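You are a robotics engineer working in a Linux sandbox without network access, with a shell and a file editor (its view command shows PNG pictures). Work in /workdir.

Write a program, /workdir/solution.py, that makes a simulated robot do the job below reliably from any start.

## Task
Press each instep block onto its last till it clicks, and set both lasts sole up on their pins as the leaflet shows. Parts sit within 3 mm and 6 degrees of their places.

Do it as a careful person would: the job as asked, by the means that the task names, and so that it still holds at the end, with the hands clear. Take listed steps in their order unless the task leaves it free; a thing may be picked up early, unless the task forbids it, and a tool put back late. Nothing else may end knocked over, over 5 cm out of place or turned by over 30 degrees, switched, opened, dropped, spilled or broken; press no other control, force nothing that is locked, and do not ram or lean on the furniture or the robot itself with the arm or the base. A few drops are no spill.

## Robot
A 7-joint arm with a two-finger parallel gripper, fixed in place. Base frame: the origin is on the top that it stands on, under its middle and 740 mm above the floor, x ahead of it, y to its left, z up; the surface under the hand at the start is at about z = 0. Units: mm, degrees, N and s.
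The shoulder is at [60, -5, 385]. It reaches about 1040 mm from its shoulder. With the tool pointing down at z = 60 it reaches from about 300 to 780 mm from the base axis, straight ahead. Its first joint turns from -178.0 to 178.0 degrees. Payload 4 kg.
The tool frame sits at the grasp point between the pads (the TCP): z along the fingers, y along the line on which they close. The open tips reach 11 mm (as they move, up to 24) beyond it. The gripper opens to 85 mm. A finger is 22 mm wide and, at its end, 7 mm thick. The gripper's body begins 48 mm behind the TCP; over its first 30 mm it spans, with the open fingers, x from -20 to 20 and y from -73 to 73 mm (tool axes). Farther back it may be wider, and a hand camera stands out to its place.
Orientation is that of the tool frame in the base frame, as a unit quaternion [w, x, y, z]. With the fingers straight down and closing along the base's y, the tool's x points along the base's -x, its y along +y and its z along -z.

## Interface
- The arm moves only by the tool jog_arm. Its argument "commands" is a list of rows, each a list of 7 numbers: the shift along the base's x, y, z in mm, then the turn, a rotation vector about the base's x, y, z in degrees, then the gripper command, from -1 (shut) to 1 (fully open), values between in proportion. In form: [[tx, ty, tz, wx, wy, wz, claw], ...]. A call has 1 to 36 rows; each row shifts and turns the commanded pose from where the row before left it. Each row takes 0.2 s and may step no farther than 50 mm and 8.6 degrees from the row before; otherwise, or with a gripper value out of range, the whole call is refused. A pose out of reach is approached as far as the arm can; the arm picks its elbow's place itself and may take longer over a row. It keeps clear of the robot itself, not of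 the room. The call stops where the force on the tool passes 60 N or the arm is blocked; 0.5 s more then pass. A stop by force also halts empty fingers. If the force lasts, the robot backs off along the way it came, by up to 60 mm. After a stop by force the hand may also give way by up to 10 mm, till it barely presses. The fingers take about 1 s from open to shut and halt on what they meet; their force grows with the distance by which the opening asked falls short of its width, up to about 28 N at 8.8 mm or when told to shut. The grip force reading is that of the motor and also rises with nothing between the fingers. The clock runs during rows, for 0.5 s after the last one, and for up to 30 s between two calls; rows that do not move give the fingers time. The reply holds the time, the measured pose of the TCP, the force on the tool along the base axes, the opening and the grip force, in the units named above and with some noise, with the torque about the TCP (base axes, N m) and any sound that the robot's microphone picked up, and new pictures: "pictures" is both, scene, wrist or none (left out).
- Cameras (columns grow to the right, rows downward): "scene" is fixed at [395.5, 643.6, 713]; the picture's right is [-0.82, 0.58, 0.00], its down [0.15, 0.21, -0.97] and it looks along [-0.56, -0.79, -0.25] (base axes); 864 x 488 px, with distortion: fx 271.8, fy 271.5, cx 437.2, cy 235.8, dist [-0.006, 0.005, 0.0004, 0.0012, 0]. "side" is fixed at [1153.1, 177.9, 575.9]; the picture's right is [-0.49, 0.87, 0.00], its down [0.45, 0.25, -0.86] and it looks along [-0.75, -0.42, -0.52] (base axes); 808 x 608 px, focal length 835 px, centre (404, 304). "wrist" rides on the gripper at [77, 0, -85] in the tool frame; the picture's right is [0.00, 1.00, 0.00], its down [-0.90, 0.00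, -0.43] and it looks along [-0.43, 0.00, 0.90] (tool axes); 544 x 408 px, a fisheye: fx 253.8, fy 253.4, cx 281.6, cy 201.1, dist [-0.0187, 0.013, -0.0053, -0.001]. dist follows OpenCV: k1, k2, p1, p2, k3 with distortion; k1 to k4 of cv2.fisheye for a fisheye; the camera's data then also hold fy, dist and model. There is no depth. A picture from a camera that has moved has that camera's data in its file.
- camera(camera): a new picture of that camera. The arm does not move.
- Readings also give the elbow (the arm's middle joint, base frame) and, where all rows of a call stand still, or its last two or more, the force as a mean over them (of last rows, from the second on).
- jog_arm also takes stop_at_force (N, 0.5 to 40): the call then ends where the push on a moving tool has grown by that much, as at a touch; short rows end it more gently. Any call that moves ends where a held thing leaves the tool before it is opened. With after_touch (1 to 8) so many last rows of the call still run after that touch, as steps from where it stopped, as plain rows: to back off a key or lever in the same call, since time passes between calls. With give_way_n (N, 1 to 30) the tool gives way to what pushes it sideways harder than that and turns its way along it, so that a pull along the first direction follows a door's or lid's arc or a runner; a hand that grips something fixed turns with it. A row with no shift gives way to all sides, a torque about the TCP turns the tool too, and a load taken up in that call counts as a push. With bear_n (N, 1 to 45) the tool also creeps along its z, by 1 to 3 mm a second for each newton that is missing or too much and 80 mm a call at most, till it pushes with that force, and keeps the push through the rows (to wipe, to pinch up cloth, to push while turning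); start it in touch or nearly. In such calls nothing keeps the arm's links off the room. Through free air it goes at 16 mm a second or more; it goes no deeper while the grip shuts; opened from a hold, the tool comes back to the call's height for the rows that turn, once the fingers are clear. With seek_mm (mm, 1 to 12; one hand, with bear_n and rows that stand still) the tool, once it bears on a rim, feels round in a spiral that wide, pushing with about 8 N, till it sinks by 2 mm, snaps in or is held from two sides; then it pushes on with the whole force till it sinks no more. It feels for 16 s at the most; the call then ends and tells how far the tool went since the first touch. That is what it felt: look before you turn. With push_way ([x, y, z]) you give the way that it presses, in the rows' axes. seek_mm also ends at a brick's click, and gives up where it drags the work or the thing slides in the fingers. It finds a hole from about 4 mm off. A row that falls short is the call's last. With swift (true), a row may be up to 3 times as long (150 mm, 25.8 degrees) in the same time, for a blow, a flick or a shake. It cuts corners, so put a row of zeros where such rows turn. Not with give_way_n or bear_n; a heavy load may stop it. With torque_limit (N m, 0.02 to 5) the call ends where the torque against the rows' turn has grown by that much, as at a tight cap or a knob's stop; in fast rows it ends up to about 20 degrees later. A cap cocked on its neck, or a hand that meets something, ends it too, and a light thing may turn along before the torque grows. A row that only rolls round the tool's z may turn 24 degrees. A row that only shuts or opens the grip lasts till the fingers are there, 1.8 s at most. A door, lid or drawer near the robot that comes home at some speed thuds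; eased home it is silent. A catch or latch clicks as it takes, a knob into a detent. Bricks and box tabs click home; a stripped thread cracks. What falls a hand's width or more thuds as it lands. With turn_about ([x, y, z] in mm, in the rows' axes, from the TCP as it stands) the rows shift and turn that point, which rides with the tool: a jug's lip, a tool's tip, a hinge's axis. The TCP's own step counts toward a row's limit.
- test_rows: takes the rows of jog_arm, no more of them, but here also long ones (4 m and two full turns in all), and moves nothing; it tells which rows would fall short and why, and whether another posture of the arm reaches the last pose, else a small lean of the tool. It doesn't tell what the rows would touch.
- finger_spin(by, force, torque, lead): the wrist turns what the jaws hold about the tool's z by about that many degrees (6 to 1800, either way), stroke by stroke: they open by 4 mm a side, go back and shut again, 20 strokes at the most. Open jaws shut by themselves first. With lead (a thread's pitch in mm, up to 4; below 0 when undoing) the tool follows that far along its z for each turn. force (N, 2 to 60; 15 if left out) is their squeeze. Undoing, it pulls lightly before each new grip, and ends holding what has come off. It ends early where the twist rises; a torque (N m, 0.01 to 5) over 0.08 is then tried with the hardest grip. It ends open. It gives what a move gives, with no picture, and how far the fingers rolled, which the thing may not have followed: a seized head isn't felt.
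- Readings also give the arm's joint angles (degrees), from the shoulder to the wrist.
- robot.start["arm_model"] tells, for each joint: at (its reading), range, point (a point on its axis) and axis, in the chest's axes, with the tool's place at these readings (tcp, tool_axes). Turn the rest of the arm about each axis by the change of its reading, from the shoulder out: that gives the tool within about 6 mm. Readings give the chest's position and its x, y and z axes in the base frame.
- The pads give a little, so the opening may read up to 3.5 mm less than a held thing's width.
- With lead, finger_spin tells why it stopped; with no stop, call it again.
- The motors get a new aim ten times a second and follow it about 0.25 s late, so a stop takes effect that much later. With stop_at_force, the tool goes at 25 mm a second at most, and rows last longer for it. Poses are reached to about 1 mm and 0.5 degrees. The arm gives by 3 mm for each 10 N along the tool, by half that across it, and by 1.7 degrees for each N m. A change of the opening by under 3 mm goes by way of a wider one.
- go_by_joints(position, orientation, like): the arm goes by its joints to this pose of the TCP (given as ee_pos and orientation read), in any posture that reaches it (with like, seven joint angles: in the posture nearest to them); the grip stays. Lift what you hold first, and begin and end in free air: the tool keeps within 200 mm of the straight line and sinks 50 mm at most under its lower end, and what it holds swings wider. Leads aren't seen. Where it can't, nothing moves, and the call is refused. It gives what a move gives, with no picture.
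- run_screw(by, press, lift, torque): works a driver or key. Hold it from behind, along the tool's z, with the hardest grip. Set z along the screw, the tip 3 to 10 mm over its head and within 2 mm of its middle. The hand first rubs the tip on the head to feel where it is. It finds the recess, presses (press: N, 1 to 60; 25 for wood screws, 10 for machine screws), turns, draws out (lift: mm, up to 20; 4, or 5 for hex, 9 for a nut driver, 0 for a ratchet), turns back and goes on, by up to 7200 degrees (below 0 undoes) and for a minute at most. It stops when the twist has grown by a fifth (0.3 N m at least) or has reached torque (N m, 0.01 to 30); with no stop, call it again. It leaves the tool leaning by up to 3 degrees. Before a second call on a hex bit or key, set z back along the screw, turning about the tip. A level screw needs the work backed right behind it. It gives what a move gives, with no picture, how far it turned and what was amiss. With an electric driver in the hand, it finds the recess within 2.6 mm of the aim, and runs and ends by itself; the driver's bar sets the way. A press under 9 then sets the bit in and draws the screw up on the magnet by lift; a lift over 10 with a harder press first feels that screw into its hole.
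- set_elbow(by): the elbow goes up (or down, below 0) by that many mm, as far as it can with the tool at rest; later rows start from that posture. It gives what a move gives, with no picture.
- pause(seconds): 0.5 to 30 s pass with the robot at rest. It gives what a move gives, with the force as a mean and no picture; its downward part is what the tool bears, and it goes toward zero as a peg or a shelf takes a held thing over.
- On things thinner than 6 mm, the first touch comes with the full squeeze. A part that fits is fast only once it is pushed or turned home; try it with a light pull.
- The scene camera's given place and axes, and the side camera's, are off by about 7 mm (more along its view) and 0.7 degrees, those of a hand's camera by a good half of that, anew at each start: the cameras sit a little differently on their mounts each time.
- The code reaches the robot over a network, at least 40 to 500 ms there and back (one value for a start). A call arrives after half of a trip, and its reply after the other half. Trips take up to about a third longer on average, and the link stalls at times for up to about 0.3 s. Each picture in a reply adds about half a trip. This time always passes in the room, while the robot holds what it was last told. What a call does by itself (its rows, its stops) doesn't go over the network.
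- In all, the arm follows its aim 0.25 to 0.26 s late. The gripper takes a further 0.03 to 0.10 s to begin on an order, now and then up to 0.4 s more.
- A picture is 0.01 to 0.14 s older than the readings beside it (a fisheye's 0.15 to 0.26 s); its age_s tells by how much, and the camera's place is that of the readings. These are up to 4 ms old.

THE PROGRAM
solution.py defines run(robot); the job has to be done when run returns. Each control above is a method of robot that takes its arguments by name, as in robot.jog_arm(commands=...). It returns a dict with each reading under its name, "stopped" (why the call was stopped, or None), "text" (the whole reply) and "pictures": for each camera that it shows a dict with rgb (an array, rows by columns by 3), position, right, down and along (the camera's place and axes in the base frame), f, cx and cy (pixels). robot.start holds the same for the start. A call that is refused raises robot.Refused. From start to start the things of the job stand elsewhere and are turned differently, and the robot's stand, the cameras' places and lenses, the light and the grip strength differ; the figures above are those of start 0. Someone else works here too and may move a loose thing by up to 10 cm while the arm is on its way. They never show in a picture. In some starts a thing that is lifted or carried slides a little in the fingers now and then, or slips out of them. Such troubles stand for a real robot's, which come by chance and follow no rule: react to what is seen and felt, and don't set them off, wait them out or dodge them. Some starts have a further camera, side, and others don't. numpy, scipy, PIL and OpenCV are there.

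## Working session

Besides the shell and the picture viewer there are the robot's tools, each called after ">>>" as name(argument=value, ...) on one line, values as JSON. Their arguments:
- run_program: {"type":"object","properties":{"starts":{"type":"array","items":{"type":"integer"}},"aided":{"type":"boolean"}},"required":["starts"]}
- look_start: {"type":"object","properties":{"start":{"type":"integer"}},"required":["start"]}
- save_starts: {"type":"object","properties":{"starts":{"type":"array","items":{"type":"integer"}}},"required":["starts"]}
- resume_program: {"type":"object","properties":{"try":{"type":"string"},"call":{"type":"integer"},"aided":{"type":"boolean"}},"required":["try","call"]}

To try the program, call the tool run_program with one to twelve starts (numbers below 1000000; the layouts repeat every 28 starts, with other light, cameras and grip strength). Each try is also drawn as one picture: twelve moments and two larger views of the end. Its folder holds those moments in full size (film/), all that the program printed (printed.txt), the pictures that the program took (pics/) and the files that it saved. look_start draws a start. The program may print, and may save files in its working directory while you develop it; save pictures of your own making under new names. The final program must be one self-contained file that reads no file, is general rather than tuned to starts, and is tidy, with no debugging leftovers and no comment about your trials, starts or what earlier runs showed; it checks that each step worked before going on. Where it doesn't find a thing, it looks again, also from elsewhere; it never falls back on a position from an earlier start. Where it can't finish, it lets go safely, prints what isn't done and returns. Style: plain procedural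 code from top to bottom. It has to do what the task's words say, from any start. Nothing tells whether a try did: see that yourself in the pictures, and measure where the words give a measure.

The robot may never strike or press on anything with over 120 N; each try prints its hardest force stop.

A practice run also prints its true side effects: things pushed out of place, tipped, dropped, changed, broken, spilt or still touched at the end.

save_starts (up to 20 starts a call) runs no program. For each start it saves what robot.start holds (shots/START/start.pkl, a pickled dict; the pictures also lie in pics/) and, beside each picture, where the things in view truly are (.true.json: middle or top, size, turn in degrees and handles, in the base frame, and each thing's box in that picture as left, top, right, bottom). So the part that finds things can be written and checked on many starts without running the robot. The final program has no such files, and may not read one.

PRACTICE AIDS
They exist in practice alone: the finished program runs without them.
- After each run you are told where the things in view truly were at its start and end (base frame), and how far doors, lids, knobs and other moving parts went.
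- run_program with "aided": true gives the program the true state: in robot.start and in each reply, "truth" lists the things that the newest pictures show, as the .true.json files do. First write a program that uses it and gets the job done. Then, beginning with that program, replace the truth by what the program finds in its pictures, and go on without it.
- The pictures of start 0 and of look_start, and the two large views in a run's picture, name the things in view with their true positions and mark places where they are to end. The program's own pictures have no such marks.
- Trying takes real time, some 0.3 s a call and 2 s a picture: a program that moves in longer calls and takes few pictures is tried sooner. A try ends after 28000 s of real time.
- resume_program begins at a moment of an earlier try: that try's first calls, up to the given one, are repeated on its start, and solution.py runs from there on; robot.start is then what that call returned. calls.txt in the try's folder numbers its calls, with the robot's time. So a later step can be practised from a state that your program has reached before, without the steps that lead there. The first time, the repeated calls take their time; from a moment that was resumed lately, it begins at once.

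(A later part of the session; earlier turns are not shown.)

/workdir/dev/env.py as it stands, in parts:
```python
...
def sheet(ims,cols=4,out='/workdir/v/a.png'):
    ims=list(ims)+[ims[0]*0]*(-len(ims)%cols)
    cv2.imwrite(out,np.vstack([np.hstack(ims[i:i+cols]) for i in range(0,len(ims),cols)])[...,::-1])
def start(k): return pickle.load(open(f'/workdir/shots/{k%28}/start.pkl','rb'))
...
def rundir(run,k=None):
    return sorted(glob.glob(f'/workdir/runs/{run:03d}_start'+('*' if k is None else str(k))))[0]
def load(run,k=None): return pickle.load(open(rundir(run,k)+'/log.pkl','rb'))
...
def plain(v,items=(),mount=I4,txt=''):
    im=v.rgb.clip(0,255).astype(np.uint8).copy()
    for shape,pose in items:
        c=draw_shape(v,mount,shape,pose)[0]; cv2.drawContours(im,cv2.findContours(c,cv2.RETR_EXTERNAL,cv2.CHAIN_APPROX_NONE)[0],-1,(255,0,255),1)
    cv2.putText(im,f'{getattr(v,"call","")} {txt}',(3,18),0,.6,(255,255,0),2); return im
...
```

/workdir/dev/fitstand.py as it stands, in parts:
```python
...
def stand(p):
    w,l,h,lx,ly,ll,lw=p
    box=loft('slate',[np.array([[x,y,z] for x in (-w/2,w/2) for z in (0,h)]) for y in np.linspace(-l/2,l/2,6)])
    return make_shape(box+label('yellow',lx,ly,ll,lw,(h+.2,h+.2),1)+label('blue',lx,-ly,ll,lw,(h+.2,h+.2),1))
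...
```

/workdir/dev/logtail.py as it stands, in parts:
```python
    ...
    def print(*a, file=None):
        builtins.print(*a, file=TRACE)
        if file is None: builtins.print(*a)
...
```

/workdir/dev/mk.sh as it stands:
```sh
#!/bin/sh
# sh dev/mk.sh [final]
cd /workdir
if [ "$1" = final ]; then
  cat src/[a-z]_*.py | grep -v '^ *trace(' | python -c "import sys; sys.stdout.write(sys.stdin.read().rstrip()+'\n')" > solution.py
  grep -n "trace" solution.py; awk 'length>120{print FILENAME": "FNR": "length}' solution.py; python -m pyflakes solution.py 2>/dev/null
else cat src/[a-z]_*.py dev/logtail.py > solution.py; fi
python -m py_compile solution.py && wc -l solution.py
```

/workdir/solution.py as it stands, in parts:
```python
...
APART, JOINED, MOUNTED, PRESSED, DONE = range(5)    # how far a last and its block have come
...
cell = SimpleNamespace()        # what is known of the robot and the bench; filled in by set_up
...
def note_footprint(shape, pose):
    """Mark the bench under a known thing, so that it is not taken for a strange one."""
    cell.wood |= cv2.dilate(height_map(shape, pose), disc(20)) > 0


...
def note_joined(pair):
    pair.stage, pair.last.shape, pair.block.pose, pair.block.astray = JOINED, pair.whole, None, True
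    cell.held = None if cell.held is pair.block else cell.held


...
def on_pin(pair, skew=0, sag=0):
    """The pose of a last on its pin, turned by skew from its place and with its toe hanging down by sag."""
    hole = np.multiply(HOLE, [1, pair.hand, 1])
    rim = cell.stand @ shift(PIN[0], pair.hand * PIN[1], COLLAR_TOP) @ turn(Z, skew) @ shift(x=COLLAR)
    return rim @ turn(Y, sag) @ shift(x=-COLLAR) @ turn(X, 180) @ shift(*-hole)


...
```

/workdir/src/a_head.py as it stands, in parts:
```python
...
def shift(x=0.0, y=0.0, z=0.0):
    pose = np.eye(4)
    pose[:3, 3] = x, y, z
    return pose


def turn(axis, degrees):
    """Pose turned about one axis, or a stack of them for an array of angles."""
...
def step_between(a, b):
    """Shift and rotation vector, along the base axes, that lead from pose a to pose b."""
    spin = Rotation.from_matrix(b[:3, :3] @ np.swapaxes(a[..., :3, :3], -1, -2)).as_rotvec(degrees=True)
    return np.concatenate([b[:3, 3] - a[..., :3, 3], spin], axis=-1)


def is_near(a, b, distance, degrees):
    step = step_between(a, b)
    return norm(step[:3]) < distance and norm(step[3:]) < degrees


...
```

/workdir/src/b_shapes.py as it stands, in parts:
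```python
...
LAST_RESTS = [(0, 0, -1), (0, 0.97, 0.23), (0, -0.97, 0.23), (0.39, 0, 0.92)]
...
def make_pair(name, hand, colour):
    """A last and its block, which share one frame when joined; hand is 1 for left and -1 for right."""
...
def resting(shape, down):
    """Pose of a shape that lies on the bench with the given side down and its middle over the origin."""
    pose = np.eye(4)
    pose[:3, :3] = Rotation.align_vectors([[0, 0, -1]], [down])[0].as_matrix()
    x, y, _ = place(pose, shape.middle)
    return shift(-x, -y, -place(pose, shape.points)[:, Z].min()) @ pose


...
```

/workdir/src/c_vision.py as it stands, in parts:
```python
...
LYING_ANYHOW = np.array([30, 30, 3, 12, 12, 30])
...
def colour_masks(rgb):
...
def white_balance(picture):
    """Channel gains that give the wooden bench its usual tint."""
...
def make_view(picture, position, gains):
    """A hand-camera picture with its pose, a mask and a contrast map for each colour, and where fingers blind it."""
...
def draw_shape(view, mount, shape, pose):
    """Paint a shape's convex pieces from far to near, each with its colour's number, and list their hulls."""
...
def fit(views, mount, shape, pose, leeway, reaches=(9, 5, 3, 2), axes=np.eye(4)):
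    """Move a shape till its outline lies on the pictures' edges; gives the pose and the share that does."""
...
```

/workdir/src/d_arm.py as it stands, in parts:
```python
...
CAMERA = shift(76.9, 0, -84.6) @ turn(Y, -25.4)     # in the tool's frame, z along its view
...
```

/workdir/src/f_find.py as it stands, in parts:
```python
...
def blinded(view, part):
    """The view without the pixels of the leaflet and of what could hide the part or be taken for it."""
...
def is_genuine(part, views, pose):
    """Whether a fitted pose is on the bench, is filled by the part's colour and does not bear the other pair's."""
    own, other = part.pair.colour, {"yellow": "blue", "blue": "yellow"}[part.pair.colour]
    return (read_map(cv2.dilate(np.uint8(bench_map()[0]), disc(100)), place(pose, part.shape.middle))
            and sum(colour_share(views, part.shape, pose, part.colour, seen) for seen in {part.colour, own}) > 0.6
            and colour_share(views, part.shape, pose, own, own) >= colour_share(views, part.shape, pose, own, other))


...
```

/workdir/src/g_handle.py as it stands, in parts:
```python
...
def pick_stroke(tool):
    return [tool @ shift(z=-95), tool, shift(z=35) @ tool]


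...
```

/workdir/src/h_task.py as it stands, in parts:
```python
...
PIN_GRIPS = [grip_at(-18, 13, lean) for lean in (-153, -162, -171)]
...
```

```bash
cd /workdir; cat src/b_shapes.py; ls -la runs/040_start5623 runs/041* | head -30; ls dev
```

```text
# ---------------------------------------------------------------- the things

APART, JOINED, MOUNTED, PRESSED, DONE = range(5)    # how far a last and its block have come

# Hue, its half range, least and most saturation, least brightness.
COLOURS = {"green": (113, 28, 0.17, 1, 14), "yellow": (53, 15, 0.4, 1, 45), "blue": (216, 18, 0.4, 1, 22),
           "slate": (212, 35, 0.08, 0.4, 25), "grey": (0, 181, -1, 0.1, 40), "wood": (24, 12, 0.19, 0.56, 40)}
PAINT = {name: number for number, name in enumerate(["metal", *COLOURS], 1)}
WOOD_TINT = np.array([1.21, 1, 0.84])

# The left last, x to its toe and z up from its sole. Rows: x, bottom, top, middle y, half width, flat top's share.
LAST = np.array([
    [-89.7, 3.2, 62.2, -0.7, 8.9, 0.42], [-86, 1.9, 66.9, -0.6, 16.0, 0.44], [-80, 0.3, 68.7, -0.4, 21.7, 0.47],
    [-70, 0, 68.7, -0.3, 25.6, 0.50], [-56, 0, 68.7, -0.1, 27.4, 0.51], [-38, 0, 68.7, 0.3, 27.8, 0.50],
    [-23, 0, 68.7, 0.9, 28.1, 0.42], [-15, 0, 66.7, 1.3, 28.5, 0.36], [-4, 0, 60.7, 1.5, 29.5, 0.29],
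    [9, 0, 54.8, 1.2, 31.6, 0.24], [22, 0.2, 48.4, 0.6, 33.6, 0.22], [34.5, 0.2, 42.1, -0.2, 34.0, 0.21],
    [49, 0.6, 34.8, -1.0, 32.9, 0.21], [60, 1.7, 31.5, -1.6, 30.3, 0.21], [70, 3.0, 28.1, -2.0, 26.6, 0.21],
    [79, 5.1, 24.5, -2.5, 21.3, 0.22], [87, 7.3, 19.9, -3.2, 12.9, 0.23], [90.2, 8.1, 15.9, -3.5, 5.0, 0.23]])
# Cross-section: share of the height, share of the width there, and what the flat top adds to it.
PROFILE = np.array([[0, 0.07, 0.2, 0.36, 0.53, 0.7, 0.86, 1],
                    [0.92, 1, 1, 0.96, 0.85, 0.66, 0.39, 0],
                    [-0.07, -0.07, 0, 0, 0.11, 0.3, 0.61, 1]])
LAST_WEIGHT = 3.0
SEAT = 36.8                     # height of the block's seat
HOLE = -56.1, -0.55, 68.7       # mouth of the left last's hole
# Directions, in a part's own axes, that can point down while it rests; upright comes first.
LAST_RESTS = [(0, 0, -1), (0, 0.97, 0.23), (0, -0.97, 0.23), (0.39, 0, 0.92)]
BLOCK_RESTS = [(0, 0, -1), (-1, 0, 0), (0.14, 0.88, 0.45), (0.14, -0.88, 0.45), (0.44, 0, 0.9)]
# Directions that may point down as a part is let go, so that it settles upright or at least nearer to it.
LAST_RELEASES = [(0, 0.52, -0.85), (0, -0.52, -0.85), (0.33, 0.52, 0.79), (0.33, -0.52, 0.79)]
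BLOCK_RELEASES = [(-0.6, 0, -0.8), (0.82, 0, -0.57), (0, 0.7, -0.7), (0, -0.7, -0.7)]
# Where a part can be held, the better place first; the fingers close along y.
LAST_HOLDS = [shift(-20, 0, 25), shift(-35, 0, 34.5) @ turn(X, 90)]
BLOCK_HOLDS = [shift(-3, 0, SEAT + 7), shift(5.7, 0, SEAT + 5) @ turn(Z, 90)]
LAST_PINCHES = [(-75, 0, 32), (-47, 0, 32), (54, 0, 16), (74, 0, 14)]       # good only for dragging it

# The stand has x the way the toes are to point and y towards its left pin.
PLATE = 12.0                    # the height of its plate
PIN = 5.0, 60.0                 # the left pin
COLLAR, COLLAR_TOP, PIN_TOP = 12.0, 55.5, 82.0      # the radius and height of a pin's collar, and its own height
SAG = 4                         # the play of the pin lets the toe of a last hang down


def make_shape(pieces):
    """A shape from convex pieces: (colour, vertices, 0), or for a label 1 or -1 as it faces up or down."""
    points = np.concatenate([vertices for _, vertices, _ in pieces]).astype(float)
    ends = np.cumsum([len(vertices) for _, vertices, _ in pieces])
    return SimpleNamespace(points=points, middle=(points.min(axis=0) + points.max(axis=0)) / 2,
                           pieces=[(colour, np.arange(end - len(vertices), end))
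                                   for (colour, vertices, _), end in zip(pieces, ends)],
                           middles=np.array([vertices.mean(axis=0) for _, vertices, _ in pieces]),
                           facing=np.array([facing for _, _, facing in pieces]))


def loft(colour, rings):
    return [(colour, np.r_[a, b], 0) for a, b in zip(rings, rings[1:])]


def label(colour, x, y, z, length, width, facing):
    corners = [[x + i * length / 2, y + j * width / 2, z] for i in (-1, 1) for j in (-1, 1)]
    return [(colour, np.array(corners), facing)]


def circle(x, y, z, radius):
    return place(shift(x, y, z), turn(Z, np.arange(0, 360, 30))[:, :3, 0] * radius)


def last_ring(row, hand, low=-np.inf, high=np.inf):
    """Cross-section of a last at one row of its table, cut off below low and above high."""
    x, bottom, top, middle, width, flat = row
    z = np.clip(bottom + PROFILE[0] * (top - bottom), low, high)
    half = width * np.interp((z - bottom) / (top - bottom), PROFILE[0], PROFILE[1] + flat * PROFILE[2])
    return np.c_[np.full(2 * len(z), x), hand * np.r_[middle + half, middle - half], np.r_[z, z]]


def make_pair(name, hand, colour):
    """A last and its block, which share one frame when joined; hand is 1 for left and -1 for right."""
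    heel, cone, notch, toe = LAST[:6], LAST[5:7], LAST[6:12], LAST[11:]
    back = loft("green", [last_ring(row, hand) for row in heel])
    back += loft("green", [last_ring(row, hand, low=SEAT) for row in cone])
    body = back + loft("green", [last_ring(row, hand, high=SEAT) for row in [cone[0], *notch]])
    body += loft("green", [last_ring(row, hand) for row in toe])
    body += label(colour, -33.6, -0.45 * hand, 69.2, 16.5, 16.5, 1) + label(colour, 25, -0.5 * hand, 0, 18.5, 36.6, -1)
    body.append(("metal", circle(HOLE[X], HOLE[Y] * hand, HOLE[Z], 8.3), 1))
    wedge = loft(colour, [last_ring(row, hand, low=SEAT) for row in notch])
    pair = SimpleNamespace(hand=hand, colour=colour, heel=make_shape(back), bare=make_shape(body),
                           whole=make_shape(body + wedge), stage=APART, setbacks=0)
    pair.last = make_part(f"{name} last", pair, "green", pair.bare, LAST_RESTS, LAST_RELEASES, LAST_HOLDS)
    pair.block = make_part(f"{colour} block", pair, colour, make_shape(wedge), BLOCK_RESTS, BLOCK_RELEASES, BLOCK_HOLDS)
    return pair


def make_part(name, pair, colour, shape, rests, releases, holds):
    """A loose part; astray means that its pose is only a hint of where to look for it."""
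    return SimpleNamespace(name=name, pair=pair, colour=colour, shape=shape, rests=rests, releases=releases,
                           holds=holds, pose=None, astray=True)


def make_stand():
    pieces = loft("slate", [np.array([[x, y, z] for x in (-44.3, 44.3) for z in (0, PLATE)])
                            for y in np.linspace(-109.5, 109.5, 10)])
    for colour, y in (("yellow", PIN[1]), ("blue", -PIN[1])):
        pieces += label(colour, -28, y, PLATE + 0.2, 24.8, 26.4, 1)
        pieces += loft("metal", [circle(PIN[0], y, z, COLLAR) for z in (20, COLLAR_TOP)])
        pieces += loft("metal", [circle(PIN[0], y, z, 5) for z in (COLLAR_TOP, PIN_TOP)])
    return make_shape(pieces)


def make_leaflet():
    """The leaflet's board, which leans back along x."""
    edges = np.linspace(-212, 212, 5)
    return make_shape([piece for pair in zip(edges, edges[1:]) for piece in loft(
        "grey", [np.array([[-95 + 150 * t, y, 265 * t] for y in pair]) for t in np.linspace(0, 1, 9)])])


def resting(shape, down):
    """Pose of a shape that lies on the bench with the given side down and its middle over the origin."""
    pose = np.eye(4)
    pose[:3, :3] = Rotation.align_vectors([[0, 0, -1]], [down])[0].as_matrix()
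    x, y, _ = place(pose, shape.middle)
    return shift(-x, -y, -place(pose, shape.points)[:, Z].min()) @ pose


def nearest_rest(part, pose):
    return max(part.rests, key=lambda down: -pose[Z, :3] @ down)


def is_upright(part, pose):
    """Whether a part in that pose stands flat on the bench."""
    return pose[Z, Z] > 0.9995 and abs(place(pose, part.shape.points)[:, Z].min()) < 1


def middle_of(part):
    return place(part.pose, part.shape.middle)


STAND, LEAFLET = make_stand(), make_leaflet()


runs/040_start5623:
total 1880
drwxr-xr-x   2 agent agent    4096 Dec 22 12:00 .
drwxr-xr-x 167 agent agent    4096 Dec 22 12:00 ..
-rw-r--r--   1 agent agent   21764 Jan  1  1970 calls.txt
-rw-r--r--   1 agent agent 1435881 Jan  1  1970 film.png
-rw-r--r--   1 agent agent    1304 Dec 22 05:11 printed.txt
-rw-r--r--   1 agent agent   87839 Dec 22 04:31 solution.py
-rw-r--r--   1 agent agent  313352 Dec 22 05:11 states.pkl
-rw-r--r--   1 agent agent   42223 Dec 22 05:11 trace.txt

runs/041_start5013:
total 22280
drwxr-xr-x   2 agent agent     4096 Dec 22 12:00 .
drwxr-xr-x 167 agent agent     4096 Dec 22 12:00 ..
-rw-r--r--   1 agent agent     2587 Jan  1  1970 calls.txt
-rw-r--r--   1 agent agent  1486546 Jan  1  1970 film.png
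-rw-r--r--   1 agent agent 20981483 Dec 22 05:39 log.pkl
-rw-r--r--   1 agent agent      184 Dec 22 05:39 printed.txt
-rw-r--r--   1 agent agent    90544 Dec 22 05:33 solution.py
-rw-r--r--   1 agent agent   226163 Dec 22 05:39 states.pkl
-rw-r--r--   1 agent agent     3293 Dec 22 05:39 trace.txt

runs/041_start5615:
total 40940
drwxr-xr-x   2 agent agent     4096 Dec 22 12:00 .
drwxr-xr-x 167 agent agent     4096 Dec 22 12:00 ..
-rw-r--r--   1 agent agent     6323 Jan  1  1970 calls.txt
-rw-r--r--   1 agent agent  1569542 Jan  1  1970 film.png
-rw-r--r--   1 agent agent 39974630 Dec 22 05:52 log.pkl
b1.py
b2.py
b3.py
b4.py
b5.py
b6.py
b7.py
b8.py
b9.py
c004.npy
c1.py
c2.py
c3.py
c4.py
c5.py
c_vision_blend.py
cal1.py
cal2.py
calls.py
cam.py
cell0.pkl
cell1.pkl
cell10.pkl
cell11.pkl
cell12.pkl
cell13.pkl
cell14.pkl
cell15.pkl
cell16.pkl
cell17.pkl
cell18.pkl
cell19.pkl
cell2.pkl
cell20.pkl
cell21.pkl
cell22.pkl
cell23.pkl
cell24.pkl
cell25.pkl
cell26.pkl
cell27.pkl
cell3.pkl
cell4.pkl
cell5.pkl
cell6.pkl
cell7.pkl
cell8.pkl
cell9.pkl
clear.py
col.py
e1.py
e10.py
e11.py
e12.py
e2.py
e3.py
e4.py
e5.py
e6.py
e7.py
e8.py
e9.py
ed.py
env.py
f2.py
fake.py
fall.py
fitlast.py
fitleaf.py
fitstand.py
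fk.sh
h1.py
h2.py
h3.py
h4.py
h5.py
hole.py
kin0.py
lastfit.pkl
lay.py
lib0.py
logtail.py
m1.py
mc
mc.py
mcr.py
mcv.py
mk.sh
moved.py
n1.py
near.py
out.sh
pinv.py
pv.py
res.sh
restail.py
rp1.py
shapefn.py
sheet.py
shp.py
slips.py
solution_042.py
solution_043.py
src_029
src_030
src_031
src_032
src_033
src_038
src_040
src_042
src_043
stable.py
t.py
t1.py
t2.py
t3.py
t4.py
t5.py
t6.py
tr.sh
w1.py
x1.py
```

```bash
cd /workdir; cat dev/res.sh; cat dev/restail.py
```

```text
#!/bin/sh
# res.sh RUN START CALL [extra.py]: build a solution that takes up the state of that try at that call
cd /workdir; sh dev/mk.sh >/dev/null
cat >> solution.py <<F
RUN, START, CALL = $1, $2, $3
F
cat dev/restail.py $4 >> solution.py; python -m py_compile solution.py
import pickle, glob
_set_up = set_up
def set_up(robot):
    d = glob.glob(f"/workdir/runs/{RUN:03d}_start{START}")[0]
    log = pickle.load(open(d + "/log.pkl", "rb"))
    _set_up(SimpleNamespace(start=log[0][2])); cell.robot, cell.reading = robot, robot.start
    S, cell.wood = pickle.load(open(d + "/states.pkl", "rb")); s = S[CALL]
    for key in ('mount','stand','leaflet','grip','claw'): setattr(cell,key,s[key])
    for p,(pose,astray) in zip(cell.parts,s['parts']):
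        p.pose,p.astray=pose,astray
        if p.name==s['held']: cell.held=p
    for p,st in zip(cell.pairs,s['stages']): p.stage=st; p.last.shape=p.whole if st>=JOINED else p.bare
    tweak()
def tweak(): pass
def survey(): pass
LIMIT = 250
_command = command
def command(control, **a):
    if getattr(cell, "calls", 0) > LIMIT: raise RuntimeError("call limit")
    return _command(control, **a)
```

```bash
cd /workdir; cat > dev/x2.py <<'E'
_survey = survey
def survey():
    left, right = cell.pairs
    for p in cell.pairs: note_joined(p)
    _survey()
    left.stage, left.last.pose, left.last.astray = PRESSED, on_pin(left), False
    note_footprint(left.whole, left.last.pose)
    right.last.astray = True
_track = track
def track(part, view):
    cell.tracks = getattr(cell, "tracks", 0) + 1
    if cell.tracks > 3: raise RuntimeError("enough")
    _track(part, view)
E
sh dev/mk.sh; cat dev/x2.py >> solution.py
```

```text
1879 solution.py
```

>>> resume_program(try="044_start7029", call=416, aided=true)

```text
start 7029: the program ran to its end; ended at 1455 s after 117 calls; force stops 0; side effects: none; picture: runs/045_start7029/film.png
truly, at the start (base frame, mm): left last middle [525.0, 200.0, 34.0], turned 69.0 degrees; right last middle [333.0, -152.0, 34.0], turned -62.0 degrees; yellow instep block middle [168.0, -240.0, 16.0], turned -115.0 degrees; blue instep block middle [511.0, 19.0, 16.0], turned 137.0 degrees; last leaflet middle [555.0, -192.0, 133.0], turned -134.0 degrees
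truly, at the end (base frame, mm): left last middle [552.0, 85.0, 27.0], turned 96.0 degrees; right last middle [457.0, 366.0, 34.0], turned 90.0 degrees; yellow instep block middle [719.0, 104.0, 4.0], turned 12.0 degrees; blue instep block middle [450.0, 367.0, 53.0], turned 89.0 degrees
mount: the right last slipped out of the fingers
Traceback (most recent call last):
  File "solution.py", line 1874, in run
    try: _run(Proxy())
         ~~~~^^^^^^^^^
  File "solution.py", line 1824, in run
    if not attempt([join, mount, press_home, check][pair.stage], pair):
           ~~~~~~~^^^^^^^^^^^^^^^^^^^^^^^^^^^^^^^^^^^^^^^^^^^^^^^^^^^^
  File "solution.py", line 1798, in attempt
    step(*arguments)
    ~~~~^^^^^^^^^^^^
  File "solution.py", line 1685, in mount
    turn_over(last, grips)
    ~~~~~~~~~^^^^^^^^^^^^^
  File "solution.py", line 1658, in turn_over
    pick_up(last, plan)
    ~~~~~~~^^^^^^^^^^^^
  File "solution.py", line 1345, in pick_up
    tool = reach_for(part, plan, grip, slew)
  File "solution.py", line 1334, in reach_for
    track(part, look())
    ~~~~~^^^^^^^^^^^^^^
  File "solution.py", line 1891, in track
    if cell.tracks > 3: raise RuntimeError("enough")
                        ^^^^^^^^^^^^^^^^^^^^^^^^^^^^
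RuntimeError: enough

calls 117 pics 23 cpu 31 sim 1455.3
```

```bash
cd /workdir; sh dev/mk.sh final; cmp solution.py dev/solution_043.py && echo same; cut -c1-200 runs/045_start7029/trace.txt | grep -v "^  File\|^    " | head -60; echo; echo "sole-up tracks in earlier traced runs:"; grep -h " track " runs/03[6-9]_*/trace.txt runs/040_*/trace.txt | awk '{split($NF,a,"/"); if (a[1]>135) print}' | wc -l;  grep " track .* last" runs/03[6-9]_*/trace.txt runs/040_*/trace.txt | awk '{split($NF,a,"/"); if (a[1]>135) print}' | cut -c1-170; ls runs/0[34]*/log.pkl | wc -l
```

```text
1815 solution.py
same
   30 cand yellow block 0.38 [723. 103.  16.] err [ 4.2 -0.7 12.1] yaw 150.7 tilt 18.7/153
   30 cand yellow block 0.44 [722. 103.  18.] err [ 3.5 -1.  14.3] yaw 162.3 tilt 17.2/153
   30 cand yellow block 0.46 [723. 103.  18.] err [ 3.8 -0.9 14. ] yaw 163.4 tilt 18.1/153
   30 cand yellow block 0.51 [742. 102.  15.] err [22.4 -2.2 10.9] yaw -143.1 tilt 27.4/153
   30 cand blue block 0.27 [937.  91.  16.] err [534.2 117.1  -5.7] yaw -69.6 tilt 19.4/104
   30 cand blue block 0.36 [895. 114.  19.] err [492.  139.7  -3.6] yaw -160.8 tilt 10.5/104
   30 cand blue block 0.15 [412. -40.  16.] err [  8.9 -14.   -6. ] yaw -7.5 tilt 35.7/104
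   30 cand blue block 0.64 [-268. -515.   16.] err [-670.8 -488.9   -6.2] yaw -169.3 tilt 0.0/104
   30 cand blue block 0.34 [893. 112.  18.] err [490.3 138.2  -4.3] yaw -106.2 tilt 14.4/104
   30 STEP mount blue
   38 check right last 0.03 [383.  19.  86.] err [-39.   45.7  59.3] yaw -62.2 tilt 174.0/104 38.73 [ 7.51 -4.78 -0.58  0.54  1.94 -0.03]
   38 cand right last 0.94 [422. -27.  27.] err [0.3 0.6 0.5] yaw -171.8 tilt 103.4/104
   38 seen right last 467.53 [422. -27.  27.] err [0.3 0.6 0.5] yaw -171.8 tilt 103.4/104
   45 check right last 0.07 [377.   2.  86.] err [-45.5  29.5  59.4] yaw -80.9 tilt 174.0/104 19.98 [ 5.89 -2.66 -0.48  0.72  1.84  0.01]
   45 cand right last 0.60 [552.  84.  32.] err [129.4 110.9   5.4] yaw -59.9 tilt 100.2/104
   45 cand right last 0.95 [422. -27.  27.] err [ 0.3 -0.1 -0.1] yaw -171.6 tilt 104.4/104
   45 seen right last 300.46 [422. -27.  27.] err [ 0.3 -0.1 -0.1] yaw -171.6 tilt 104.4/104
   45 block blue 1 871 0.96 0.04
   45 drag right last [ 0.11  0.23 -0.97] [-38.3  -32.14]
   50 track right last 0.89 [421. -28.  26.] err [-0.2 -0.7 -0.9] yaw -171.7 tilt 104.3/104
   50 block blue 1 1195 0.96 0.03
   64 check right last 0.07 [364. -11.  86.] err [-20.4  45.2  59.6] yaw -76.9 tilt 175.5/104 17.96 [ -7.19 -14.11  -0.14   0.77   0.09  -0.05]
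   64 cand right last 0.74 [553.  84.  33.] err [168.3 140.1   5.6] yaw -53.5 tilt 102.1/104
   64 cand right last 0.92 [384. -56.  27.] err [ 0.6 -0.2  0. ] yaw -170.0 tilt 103.7/104
   64 seen right last 298.86 [384. -56.  27.] err [ 0.6 -0.2  0. ] yaw -170.0 tilt 103.7/104
   64 block blue 1 1266 0.95 0.03
   64 turn right last (0, -0.97, 0.23) (0, 0.52, -0.85) 0
   64 turn right last (0, -0.97, 0.23) (0, -0.52, -0.85) 222
   73 track right last 0.95 [384. -56.  26.] err [ 0.4 -0.1 -0.5] yaw -169.8 tilt 103.1/104
   73 block blue 1 2070 0.99 0.0
   78 gap 68.6
   79 level 33 195.7
   80 -- jog_arm stopped in row 35: the held thing left the tool; the commanded pose is now the measured one [] 0.0
mount: the right last slipped out of the fingers
   80 STEP let_go
   82 STEP find_strays blue
   87 check right last 0.00 [360. -12.  86.] err [ -53.7 -381.    59.8] yaw -9.9 tilt 176.0/104 0.0 [-0. -0. -0.  0.  0. -0.]
   87 cand right last 0.57 [553.  86.  29.] err [ 138.8 -283.4    1.7] yaw 30.5 tilt 110.2/104
   87 cand right last 0.97 [414. 370.  27.] err [-0.1  0.3  0.1] yaw -169.4 tilt 102.7/104
   87 seen right last 306.44 [414. 370.  27.] err [-0.1  0.3  0.1] yaw -169.4 tilt 102.7/104
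   87 block blue 1 986 0.88 0.05
   87 STEP mount blue
   87 turn right last (0, -0.97, 0.23) (0, 0.52, -0.85) 0
   87 turn right last (0, -0.97, 0.23) (0, -0.52, -0.85) 222
   90 track right last 0.93 [414. 370.  27.] err [-0.2  0.2  0.1] yaw -169.6 tilt 102.3/104
   90 block blue 1 1124 0.89 0.06
   94 gap 68.9
   95 level 17 88.36
   97 grip right last 0.75 [450. 370.  81.] err [-0.   0.2  0.3] yaw 0.4 tilt 29.9/32 [-0.33  0.39  0.16  1.51  0.73  0.48] 1 True
   99 -- jog_arm stopped in row 5: the force on the tool changed by as much as was asked; the commanded pose now lies on the row's line, as far along as the tool got [] 68.9
   99 touch 2.6
  109 check right last 0.00 [360. -12.  86.] err [ -96.7 -378.    52.8] yaw 135.1 tilt 176.0/0 0.0 [-0. -0. -0.  0.  0. -0.]
  109 cand right last 0.42 [548.  88.  28.] err [  91.1 -278.7   -6.3] yaw -176.7 tilt 114.3/0
  109 cand right last 0.88 [456. 366.  35.] err [-0.8  0.5  0.3] yaw -0.5 tilt 0.0/0
  109 seen right last 309.94 [456. 366.  35.] err [-0.8  0.5  0.3] yaw -0.5 tilt 0.0/0
  109 block blue 1 3151 0.94 0.01
Traceback (most recent call last):
RuntimeError: enough

calls 117 pics 23 cpu 31 sim 1455.3

sole-up tracks in earlier traced runs:
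31
runs/038_start5013/trace.txt:  247 track right last 0.83 [491. 250.  24.] err [ 0.1 -0.2  1.1] yaw -179.8 tilt 155.8/156
runs/038_start5038/trace.txt:  187 track right last 0.91 [435. -60.  24.] err [-0.8  0.3  1.2] yaw -179.8 tilt 155.8/156
runs/038_start5058/trace.txt:  484 track right last 0.91 [ 234. -340.   23.] err [-0.5  0.3  0.6] yaw -179.8 tilt 155.9/156
runs/039_start5017/trace.txt:  340 track right last 0.93 [ 357. -166.   23.] err [ 0.6 -0.4  0.5] yaw -179.8 tilt 156.4/156
runs/039_start5017/trace.txt:  367 track right last 0.94 [ 210. -429.   23.] err [-0.4  0.   0.9] yaw -179.8 tilt 156.2/156
runs/039_start5609/trace.txt:  404 track left last 0.94 [ 559. -246.   24.] err [0.  0.  1.1] yaw 179.7 tilt 156.1/156
runs/039_start5609/trace.txt:  469 track right last 0.93 [ 206. -461.   23.] err [0.3 0.6 0.6] yaw -179.9 tilt 155.7/156
runs/039_start5609/trace.txt:  488 track right last 0.76 [  92. -365.   23.] err [0.6 0.2 0.1] yaw -179.9 tilt 156.6/156
runs/039_start5616/trace.txt:  228 track left last 0.82 [584. 300.  24.] err [ 0.4 -0.1  1.2] yaw 179.8 tilt 156.2/156
runs/040_start5623/trace.txt:  377 track left last 0.95 [ 22. 536.  24.] err [-0.  -0.2  1. ] yaw -179.8 tilt 156.2/156
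runs/040_start5644/trace.txt:  188 track left last 0.99 [628. 236.  23.] err [-0.2  0.3  0.7] yaw 179.8 tilt 155.5/156
runs/040_start5644/trace.txt:  212 track left last 0.57 [612. 289.  24.] err [ 1.  -0.8  1.4] yaw -179.5 tilt 156.1/156
runs/040_start5645/trace.txt:  250 track left last 0.89 [ 534. -206.   24.] err [-0.2 -0.3  0.9] yaw -180.0 tilt 156.0/156
52
```

```bash
cd /workdir; cp v/b.png v/b7029.png; cat > dev/g1.py <<'E'
exec(open('/workdir/dev/env.py').read())
B=cv2.imread('/workdir/v/b7029.png')[...,::-1]; print(B.shape)
def th(r,c): return cv2.resize(np.ascontiguousarray(B[r*180:(r+1)*180,c*240:(c+1)*240]),(544,408),interpolation=cv2.INTER_CUBIC)
log=load(45,7029); 
import os
g=white_balance(log[0][2]['pictures']['wrist']); print('gains (resume)',g)
p=glob.glob('/workdir/shots/7029/start.pkl')
if p: g=white_balance(pickle.load(open(p[0],'rb'))['pictures']['wrist']); print('gains (start)',g)
ims=[]
for r,c in ((4,2),(6,7)):
    rgb=th(r,c).astype(np.float32)*g; v,m=colour_masks(rgb)
    hsv=cv2.cvtColor(rgb,cv2.COLOR_RGB2HSV)
    for y in (70,110,137,180,210,235): print((r,c),y,hsv[y,280].round(2),'beside',hsv[y,200].round(2))
    o=np.zeros((408,544,3),np.uint8); o[m['green']]=(0,200,0); o[m['blue']]=(0,0,255); o[m['slate']]=(90,90,130); o[m['wood']]=(120,70,30); o[m['yellow']]=(255,255,0)
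    ims+=[rgb.clip(0,255).astype(np.uint8),o]
sheet(ims,2)
E
echo
```

```text
(no output)
```

>>> save_starts(starts=[7029])

```text
shots/7029: start.pkl, pics/000_scene.true.json, pics/000_wrist.true.json, pics/000_side.true.json
```

```bash
cd /workdir; python dev/g1.py
```

```text
(1440, 1920, 3)
gains (resume) [1.01 1.   1.  ]
gains (start) [1.01 1.   0.99]
(4, 2) 70 [116.51   0.47 116.  ] beside [ 24.46   0.3  126.56]
(4, 2) 110 [116.99   0.36 163.  ] beside [ 24.71   0.31 131.62]
(4, 2) 137 [182.42   0.27 177.95] beside [ 25.13   0.3  124.53]
(4, 2) 180 [115.     0.23 193.  ] beside [ 24.04   0.31 149.84]
(4, 2) 210 [116.22   0.23 194.  ] beside [ 25.28   0.25 155.92]
(4, 2) 235 [116.3    0.23 195.  ] beside [ 50.93   0.05 214.64]
(6, 7) 70 [115.62   0.46 130.  ] beside [ 26.25   0.3  103.27]
(6, 7) 110 [115.94   0.36 164.  ] beside [ 26.92   0.32 120.48]
(6, 7) 137 [215.27   0.51 135.2 ] beside [ 27.04   0.32 127.57]
(6, 7) 180 [116.33   0.23 185.  ] beside [ 25.17   0.33 132.63]
(6, 7) 210 [116.26   0.23 188.  ] beside [ 25.14   0.31 143.77]
(6, 7) 235 [116.23   0.23 189.  ] beside [ 28.45   0.28 154.9 ]
```

View /workdir/v/a.png

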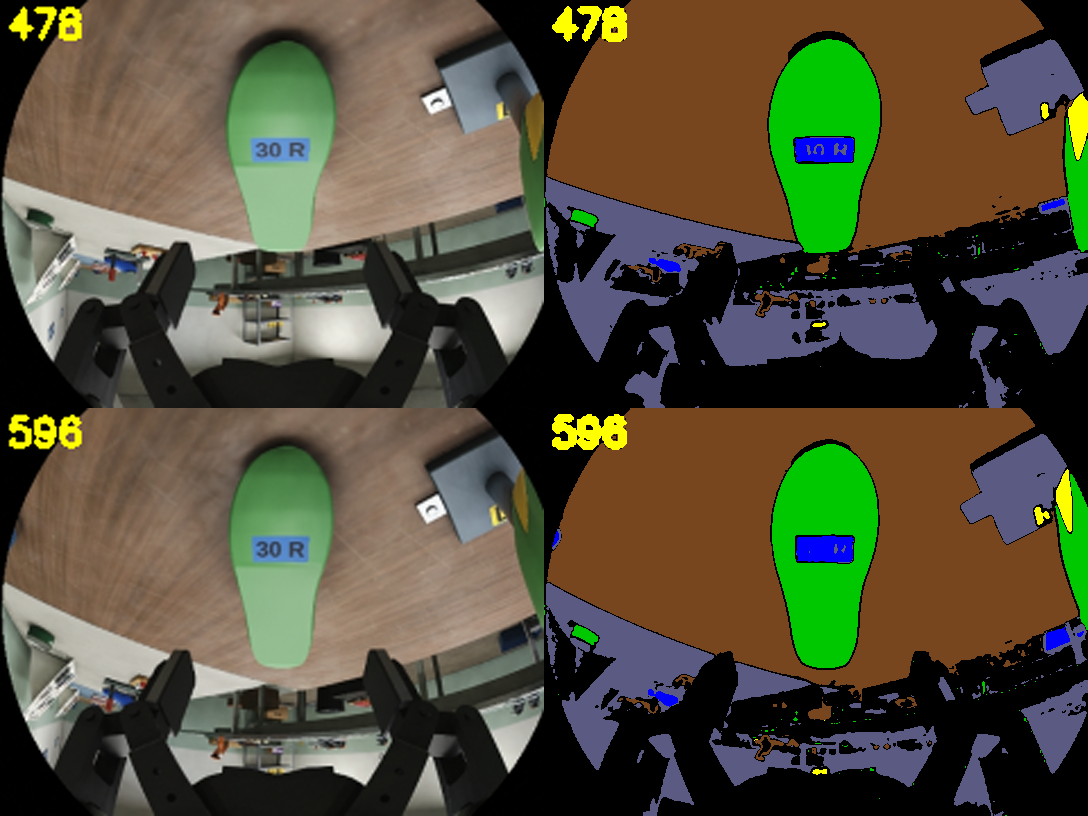

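```bash
cd /workdir; cat > dev/g2.py <<'E'
exec(open('/workdir/dev/env.py').read())
vars(cell).update(pickle.load(open('/workdir/dev/cell1.pkl','rb')))
cell.pairs=[make_pair("left", 1, "yellow"), make_pair("right", -1, "blue")]; cell.parts=[q for p in cell.pairs for q in (p.last,p.block)]; cell.held=None
L,R=cell.pairs
for p in cell.pairs: note_joined(p)
L.last.pose,L.last.astray=on_pin(L),False
pic=pickle.load(open('/workdir/shots/7029/start.pkl','rb'))['pictures']['wrist']
def view_at(tool):
    C=tool@CAMERA; v=make_view({**pic,'right':C[:3,1],'down':-C[:3,0],'along':C[:3,2]},C[:3,3],np.ones(3,np.float32)); v.blind=v.blind&False; return v
ims=[]
for x in (20,60,100):
  for y in (170,200,230,260):
    out=[]
    for yaw in (-15,0,15):
        pose=cell.stand@shift(x,y)@turn(Z,yaw)@resting(R.whole,LAST_RESTS[3]); R.last.pose=pose
        for g in PIN_GRIPS:
            v=view_at(pick_stroke(pose@g)[0]); b=blinded(v,R.last); c=draw_shape(v,cell.mount,R.whole,pose)[0]>0
            s=(b.blind&c).sum()/c.sum(); out.append('%.2f'%s)
            if s>0.3 and len(ims)<4: ims.append(np.dstack([b.blind*160,c*200,c*0]).astype(np.uint8))
        out.append('|')
    print(x,y,*out)
if ims: sheet(ims,2)
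E
python dev/g2.py
```

```text
20 170 0.19 0.13 0.09 | 0.10 0.07 0.04 | 0.00 0.00 0.00 |
20 200 0.15 0.10 0.07 | 0.04 0.02 0.01 | 0.00 0.00 0.00 |
20 230 0.09 0.06 0.04 | 0.00 0.00 0.00 | 0.00 0.00 0.00 |
20 260 0.04 0.02 0.01 | 0.00 0.00 0.00 | 0.00 0.00 0.00 |
60 170 0.22 0.17 0.13 | 0.12 0.09 0.07 | 0.01 0.00 0.00 |
60 200 0.15 0.12 0.09 | 0.04 0.03 0.01 | 0.00 0.00 0.00 |
60 230 0.09 0.06 0.04 | 0.00 0.00 0.00 | 0.00 0.00 0.00 |
60 260 0.02 0.01 0.00 | 0.00 0.00 0.00 | 0.00 0.00 0.00 |
100 170 0.24 0.20 0.17 | 0.14 0.11 0.09 | 0.03 0.02 0.01 |
100 200 0.16 0.12 0.10 | 0.04 0.03 0.02 | 0.00 0.00 0.00 |
100 230 0.07 0.05 0.03 | 0.00 0.00 0.00 | 0.00 0.00 0.00 |
100 260 0.00 0.00 0.00 | 0.00 0.00 0.00 | 0.00 0.00 0.00 |
```

```bash
cd /workdir; sed -i 's/for yaw in (-15,0,15)/for yaw in (-60,-45,-35,-25)/; s/for x in (20,60,100)/for x in (-20,20,60)/' dev/g2.py; python dev/g2.py
```

```text
-20 170 0.10 0.07 0.05 | 0.12 0.07 0.02 | 0.14 0.08 0.03 | 0.15 0.09 0.04 |
-20 200 0.09 0.04 0.01 | 0.12 0.06 0.01 | 0.14 0.08 0.03 | 0.15 0.09 0.04 |
-20 230 0.08 0.03 0.00 | 0.12 0.06 0.01 | 0.14 0.08 0.03 | 0.15 0.09 0.04 |
-20 260 0.08 0.02 0.00 | 0.12 0.06 0.01 | 0.14 0.08 0.03 | 0.12 0.07 0.03 |
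20 170 0.11 0.06 0.02 | 0.15 0.08 0.03 | 0.17 0.11 0.06 | 0.18 0.12 0.08 |
20 200 0.10 0.04 0.00 | 0.15 0.08 0.03 | 0.17 0.11 0.06 | 0.18 0.12 0.08 |
20 230 0.10 0.04 0.00 | 0.15 0.08 0.03 | 0.17 0.11 0.06 | 0.16 0.11 0.07 |
20 260 0.10 0.04 0.00 | 0.15 0.08 0.03 | 0.16 0.10 0.06 | 0.11 0.07 0.04 |
60 170 0.13 0.07 0.02 | 0.18 0.12 0.07 | 0.20 0.14 0.10 | 0.22 0.16 0.12 |
60 200 0.13 0.07 0.02 | 0.18 0.12 0.07 | 0.20 0.14 0.10 | 0.21 0.16 0.12 |
60 230 0.13 0.07 0.02 | 0.18 0.12 0.07 | 0.20 0.14 0.10 | 0.16 0.11 0.08 |
60 260 0.13 0.07 0.02 | 0.18 0.12 0.07 | 0.16 0.11 0.07 | 0.10 0.06 0.04 |
```

View /workdir/v/a.png

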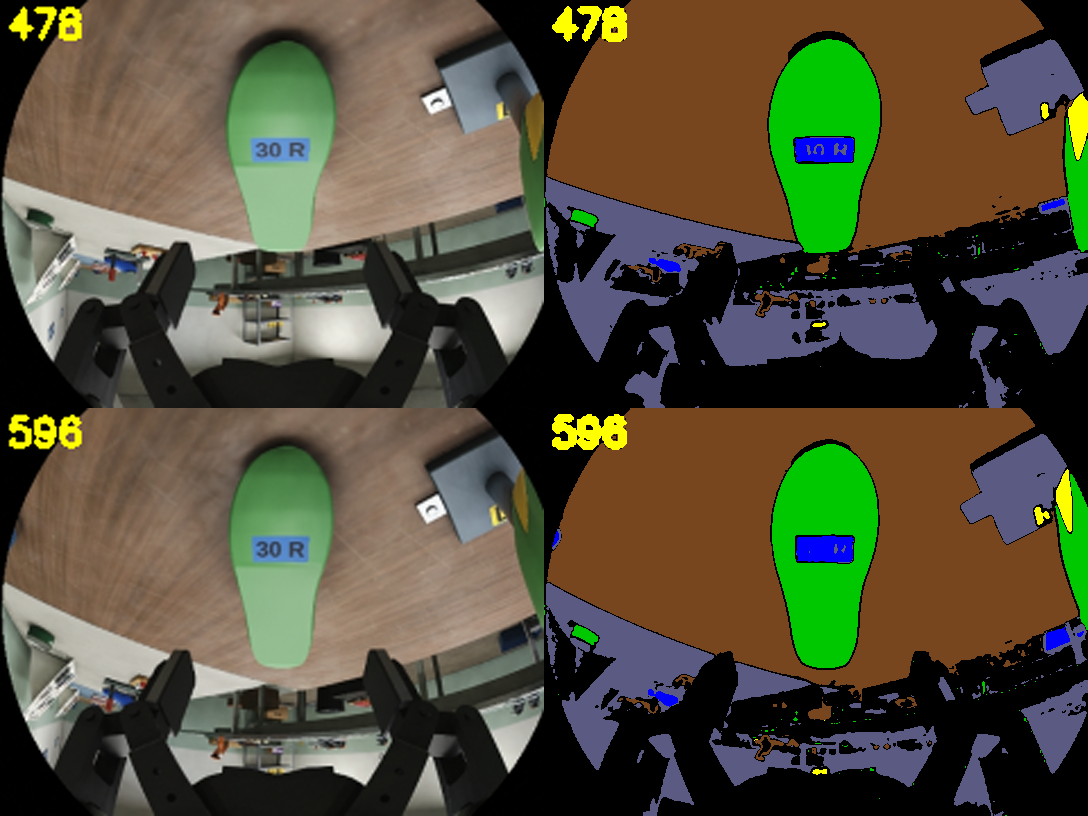

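```bash
cd /workdir; cat > dev/g3.py <<'E'
exec(open('/workdir/dev/g2.py').read().split('ims=[]')[0])
B=cv2.imread('/workdir/v/b7029.png')[...,::-1]
def th(r,c): return cv2.resize(np.ascontiguousarray(B[r*180:(r+1)*180,c*240:(c+1)*240]),(544,408),interpolation=cv2.INTER_CUBIC)
S,_=pickle.load(open(rundir(45,7029)+'/states.pkl','rb')); s=S[max(S)]; cell.mount,cell.stand,cell.leaflet=s['mount'],s['stand'],s['leaflet']
ims=[]
for (r,c),g in (((4,2),0),((4,5),0),((5,0),0),((6,1),1),((6,7),2)):
    pose=cell.stand@shift(40,215)@turn(Z,-28)@resting(R.whole,LAST_RESTS[3]); R.last.pose=pose
    C=pick_stroke(pose@PIN_GRIPS[g])[0]@CAMERA
    v=make_view({**pic,'rgb':th(r,c),'right':C[:3,1],'down':-C[:3,0],'along':C[:3,2]},C[:3,3],np.ones(3,np.float32))
    for name,w in (('blinded',blinded(v,R.last)),('plain',v)):
        for reaches in ((16,8,4,2,2),(4,2,2)):
            p,sup=fit([w],cell.mount,R.whole,pose,LYING_ANYHOW,reaches)
            print((r,c),name,reaches,'%.2f'%sup,step_between(pose,p),is_near(pose,p,15,12),bool(is_genuine(R.last,[w],p)))
    if (r,c) in((4,2),(6,7)):
        b=blinded(v,R.last); im=plain(v,[(R.whole,pose)],cell.mount); im[b.blind]=im[b.blind]//2+np.uint8([100,0,0]); ims.append(im)
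sheet(ims,2)
E
python dev/g3.py
```

```text
(4, 2) blinded (16, 8, 4, 2, 2) 0.56 [ 2.29 -2.93 -8.51  0.03 -1.09  1.53] True True
(4, 2) blinded (4, 2, 2) 0.80 [ 0.63 -0.32 -4.09 -7.22 -2.59 -0.06] True True
(4, 2) plain (16, 8, 4, 2, 2) 0.81 [ 0.66  0.05 -3.8  -7.8  -2.63  0.05] True True
(4, 2) plain (4, 2, 2) 0.81 [ 0.67 -0.   -3.78 -7.91 -2.63  0.02] True True
(4, 5) blinded (16, 8, 4, 2, 2) 0.59 [  1.29  -3.15 -10.2    1.66  -1.43   1.13] True True
(4, 5) blinded (4, 2, 2) 0.81 [-0.01  0.16 -4.78 -7.32 -3.25  0.26] True True
(4, 5) plain (16, 8, 4, 2, 2) 0.80 [ 0.05  0.36 -4.56 -7.81 -3.24  0.34] True True
(4, 5) plain (4, 2, 2) 0.81 [ 0.09  0.39 -4.55 -7.84 -3.05  0.25] True True
(5, 0) blinded (16, 8, 4, 2, 2) 0.58 [ 1.46 -2.54 -9.91  1.65 -0.93  1.25] True True
(5, 0) blinded (4, 2, 2) 0.84 [ 0.06  0.72 -4.49 -7.13 -3.12  0.48] True True
(5, 0) plain (16, 8, 4, 2, 2) 0.79 [ 0.13  1.02 -4.2  -7.67 -2.99  0.56] True True
(5, 0) plain (4, 2, 2) 0.81 [ 0.17  1.04 -4.18 -7.74 -2.79  0.43] True True
(6, 1) blinded (16, 8, 4, 2, 2) 0.80 [ 0.5   0.15 -0.11  1.12 -0.95  0.37] True True
(6, 1) blinded (4, 2, 2) 0.81 [ 0.51  0.15 -0.09  1.06 -0.92  0.33] True True
(6, 1) plain (16, 8, 4, 2, 2) 0.78 [ 0.57  0.2  -0.05  1.   -0.73  0.3 ] True True
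(6, 1) plain (4, 2, 2) 0.80 [ 0.59  0.22 -0.03  0.96 -0.55  0.22] True True
(6, 7) blinded (16, 8, 4, 2, 2) 0.90 [ 0.62  0.31 -0.99  0.49 -0.78  0.02] True True
(6, 7) blinded (4, 2, 2) 0.89 [ 0.67  0.31 -1.01  0.44 -0.52 -0.09] True True
(6, 7) plain (16, 8, 4, 2, 2) 0.92 [ 0.61  0.28 -1.05  0.61 -0.87  0.07] True True
(6, 7) plain (4, 2, 2) 0.91 [ 0.61  0.29 -1.04  0.6  -0.84  0.05] True True
```

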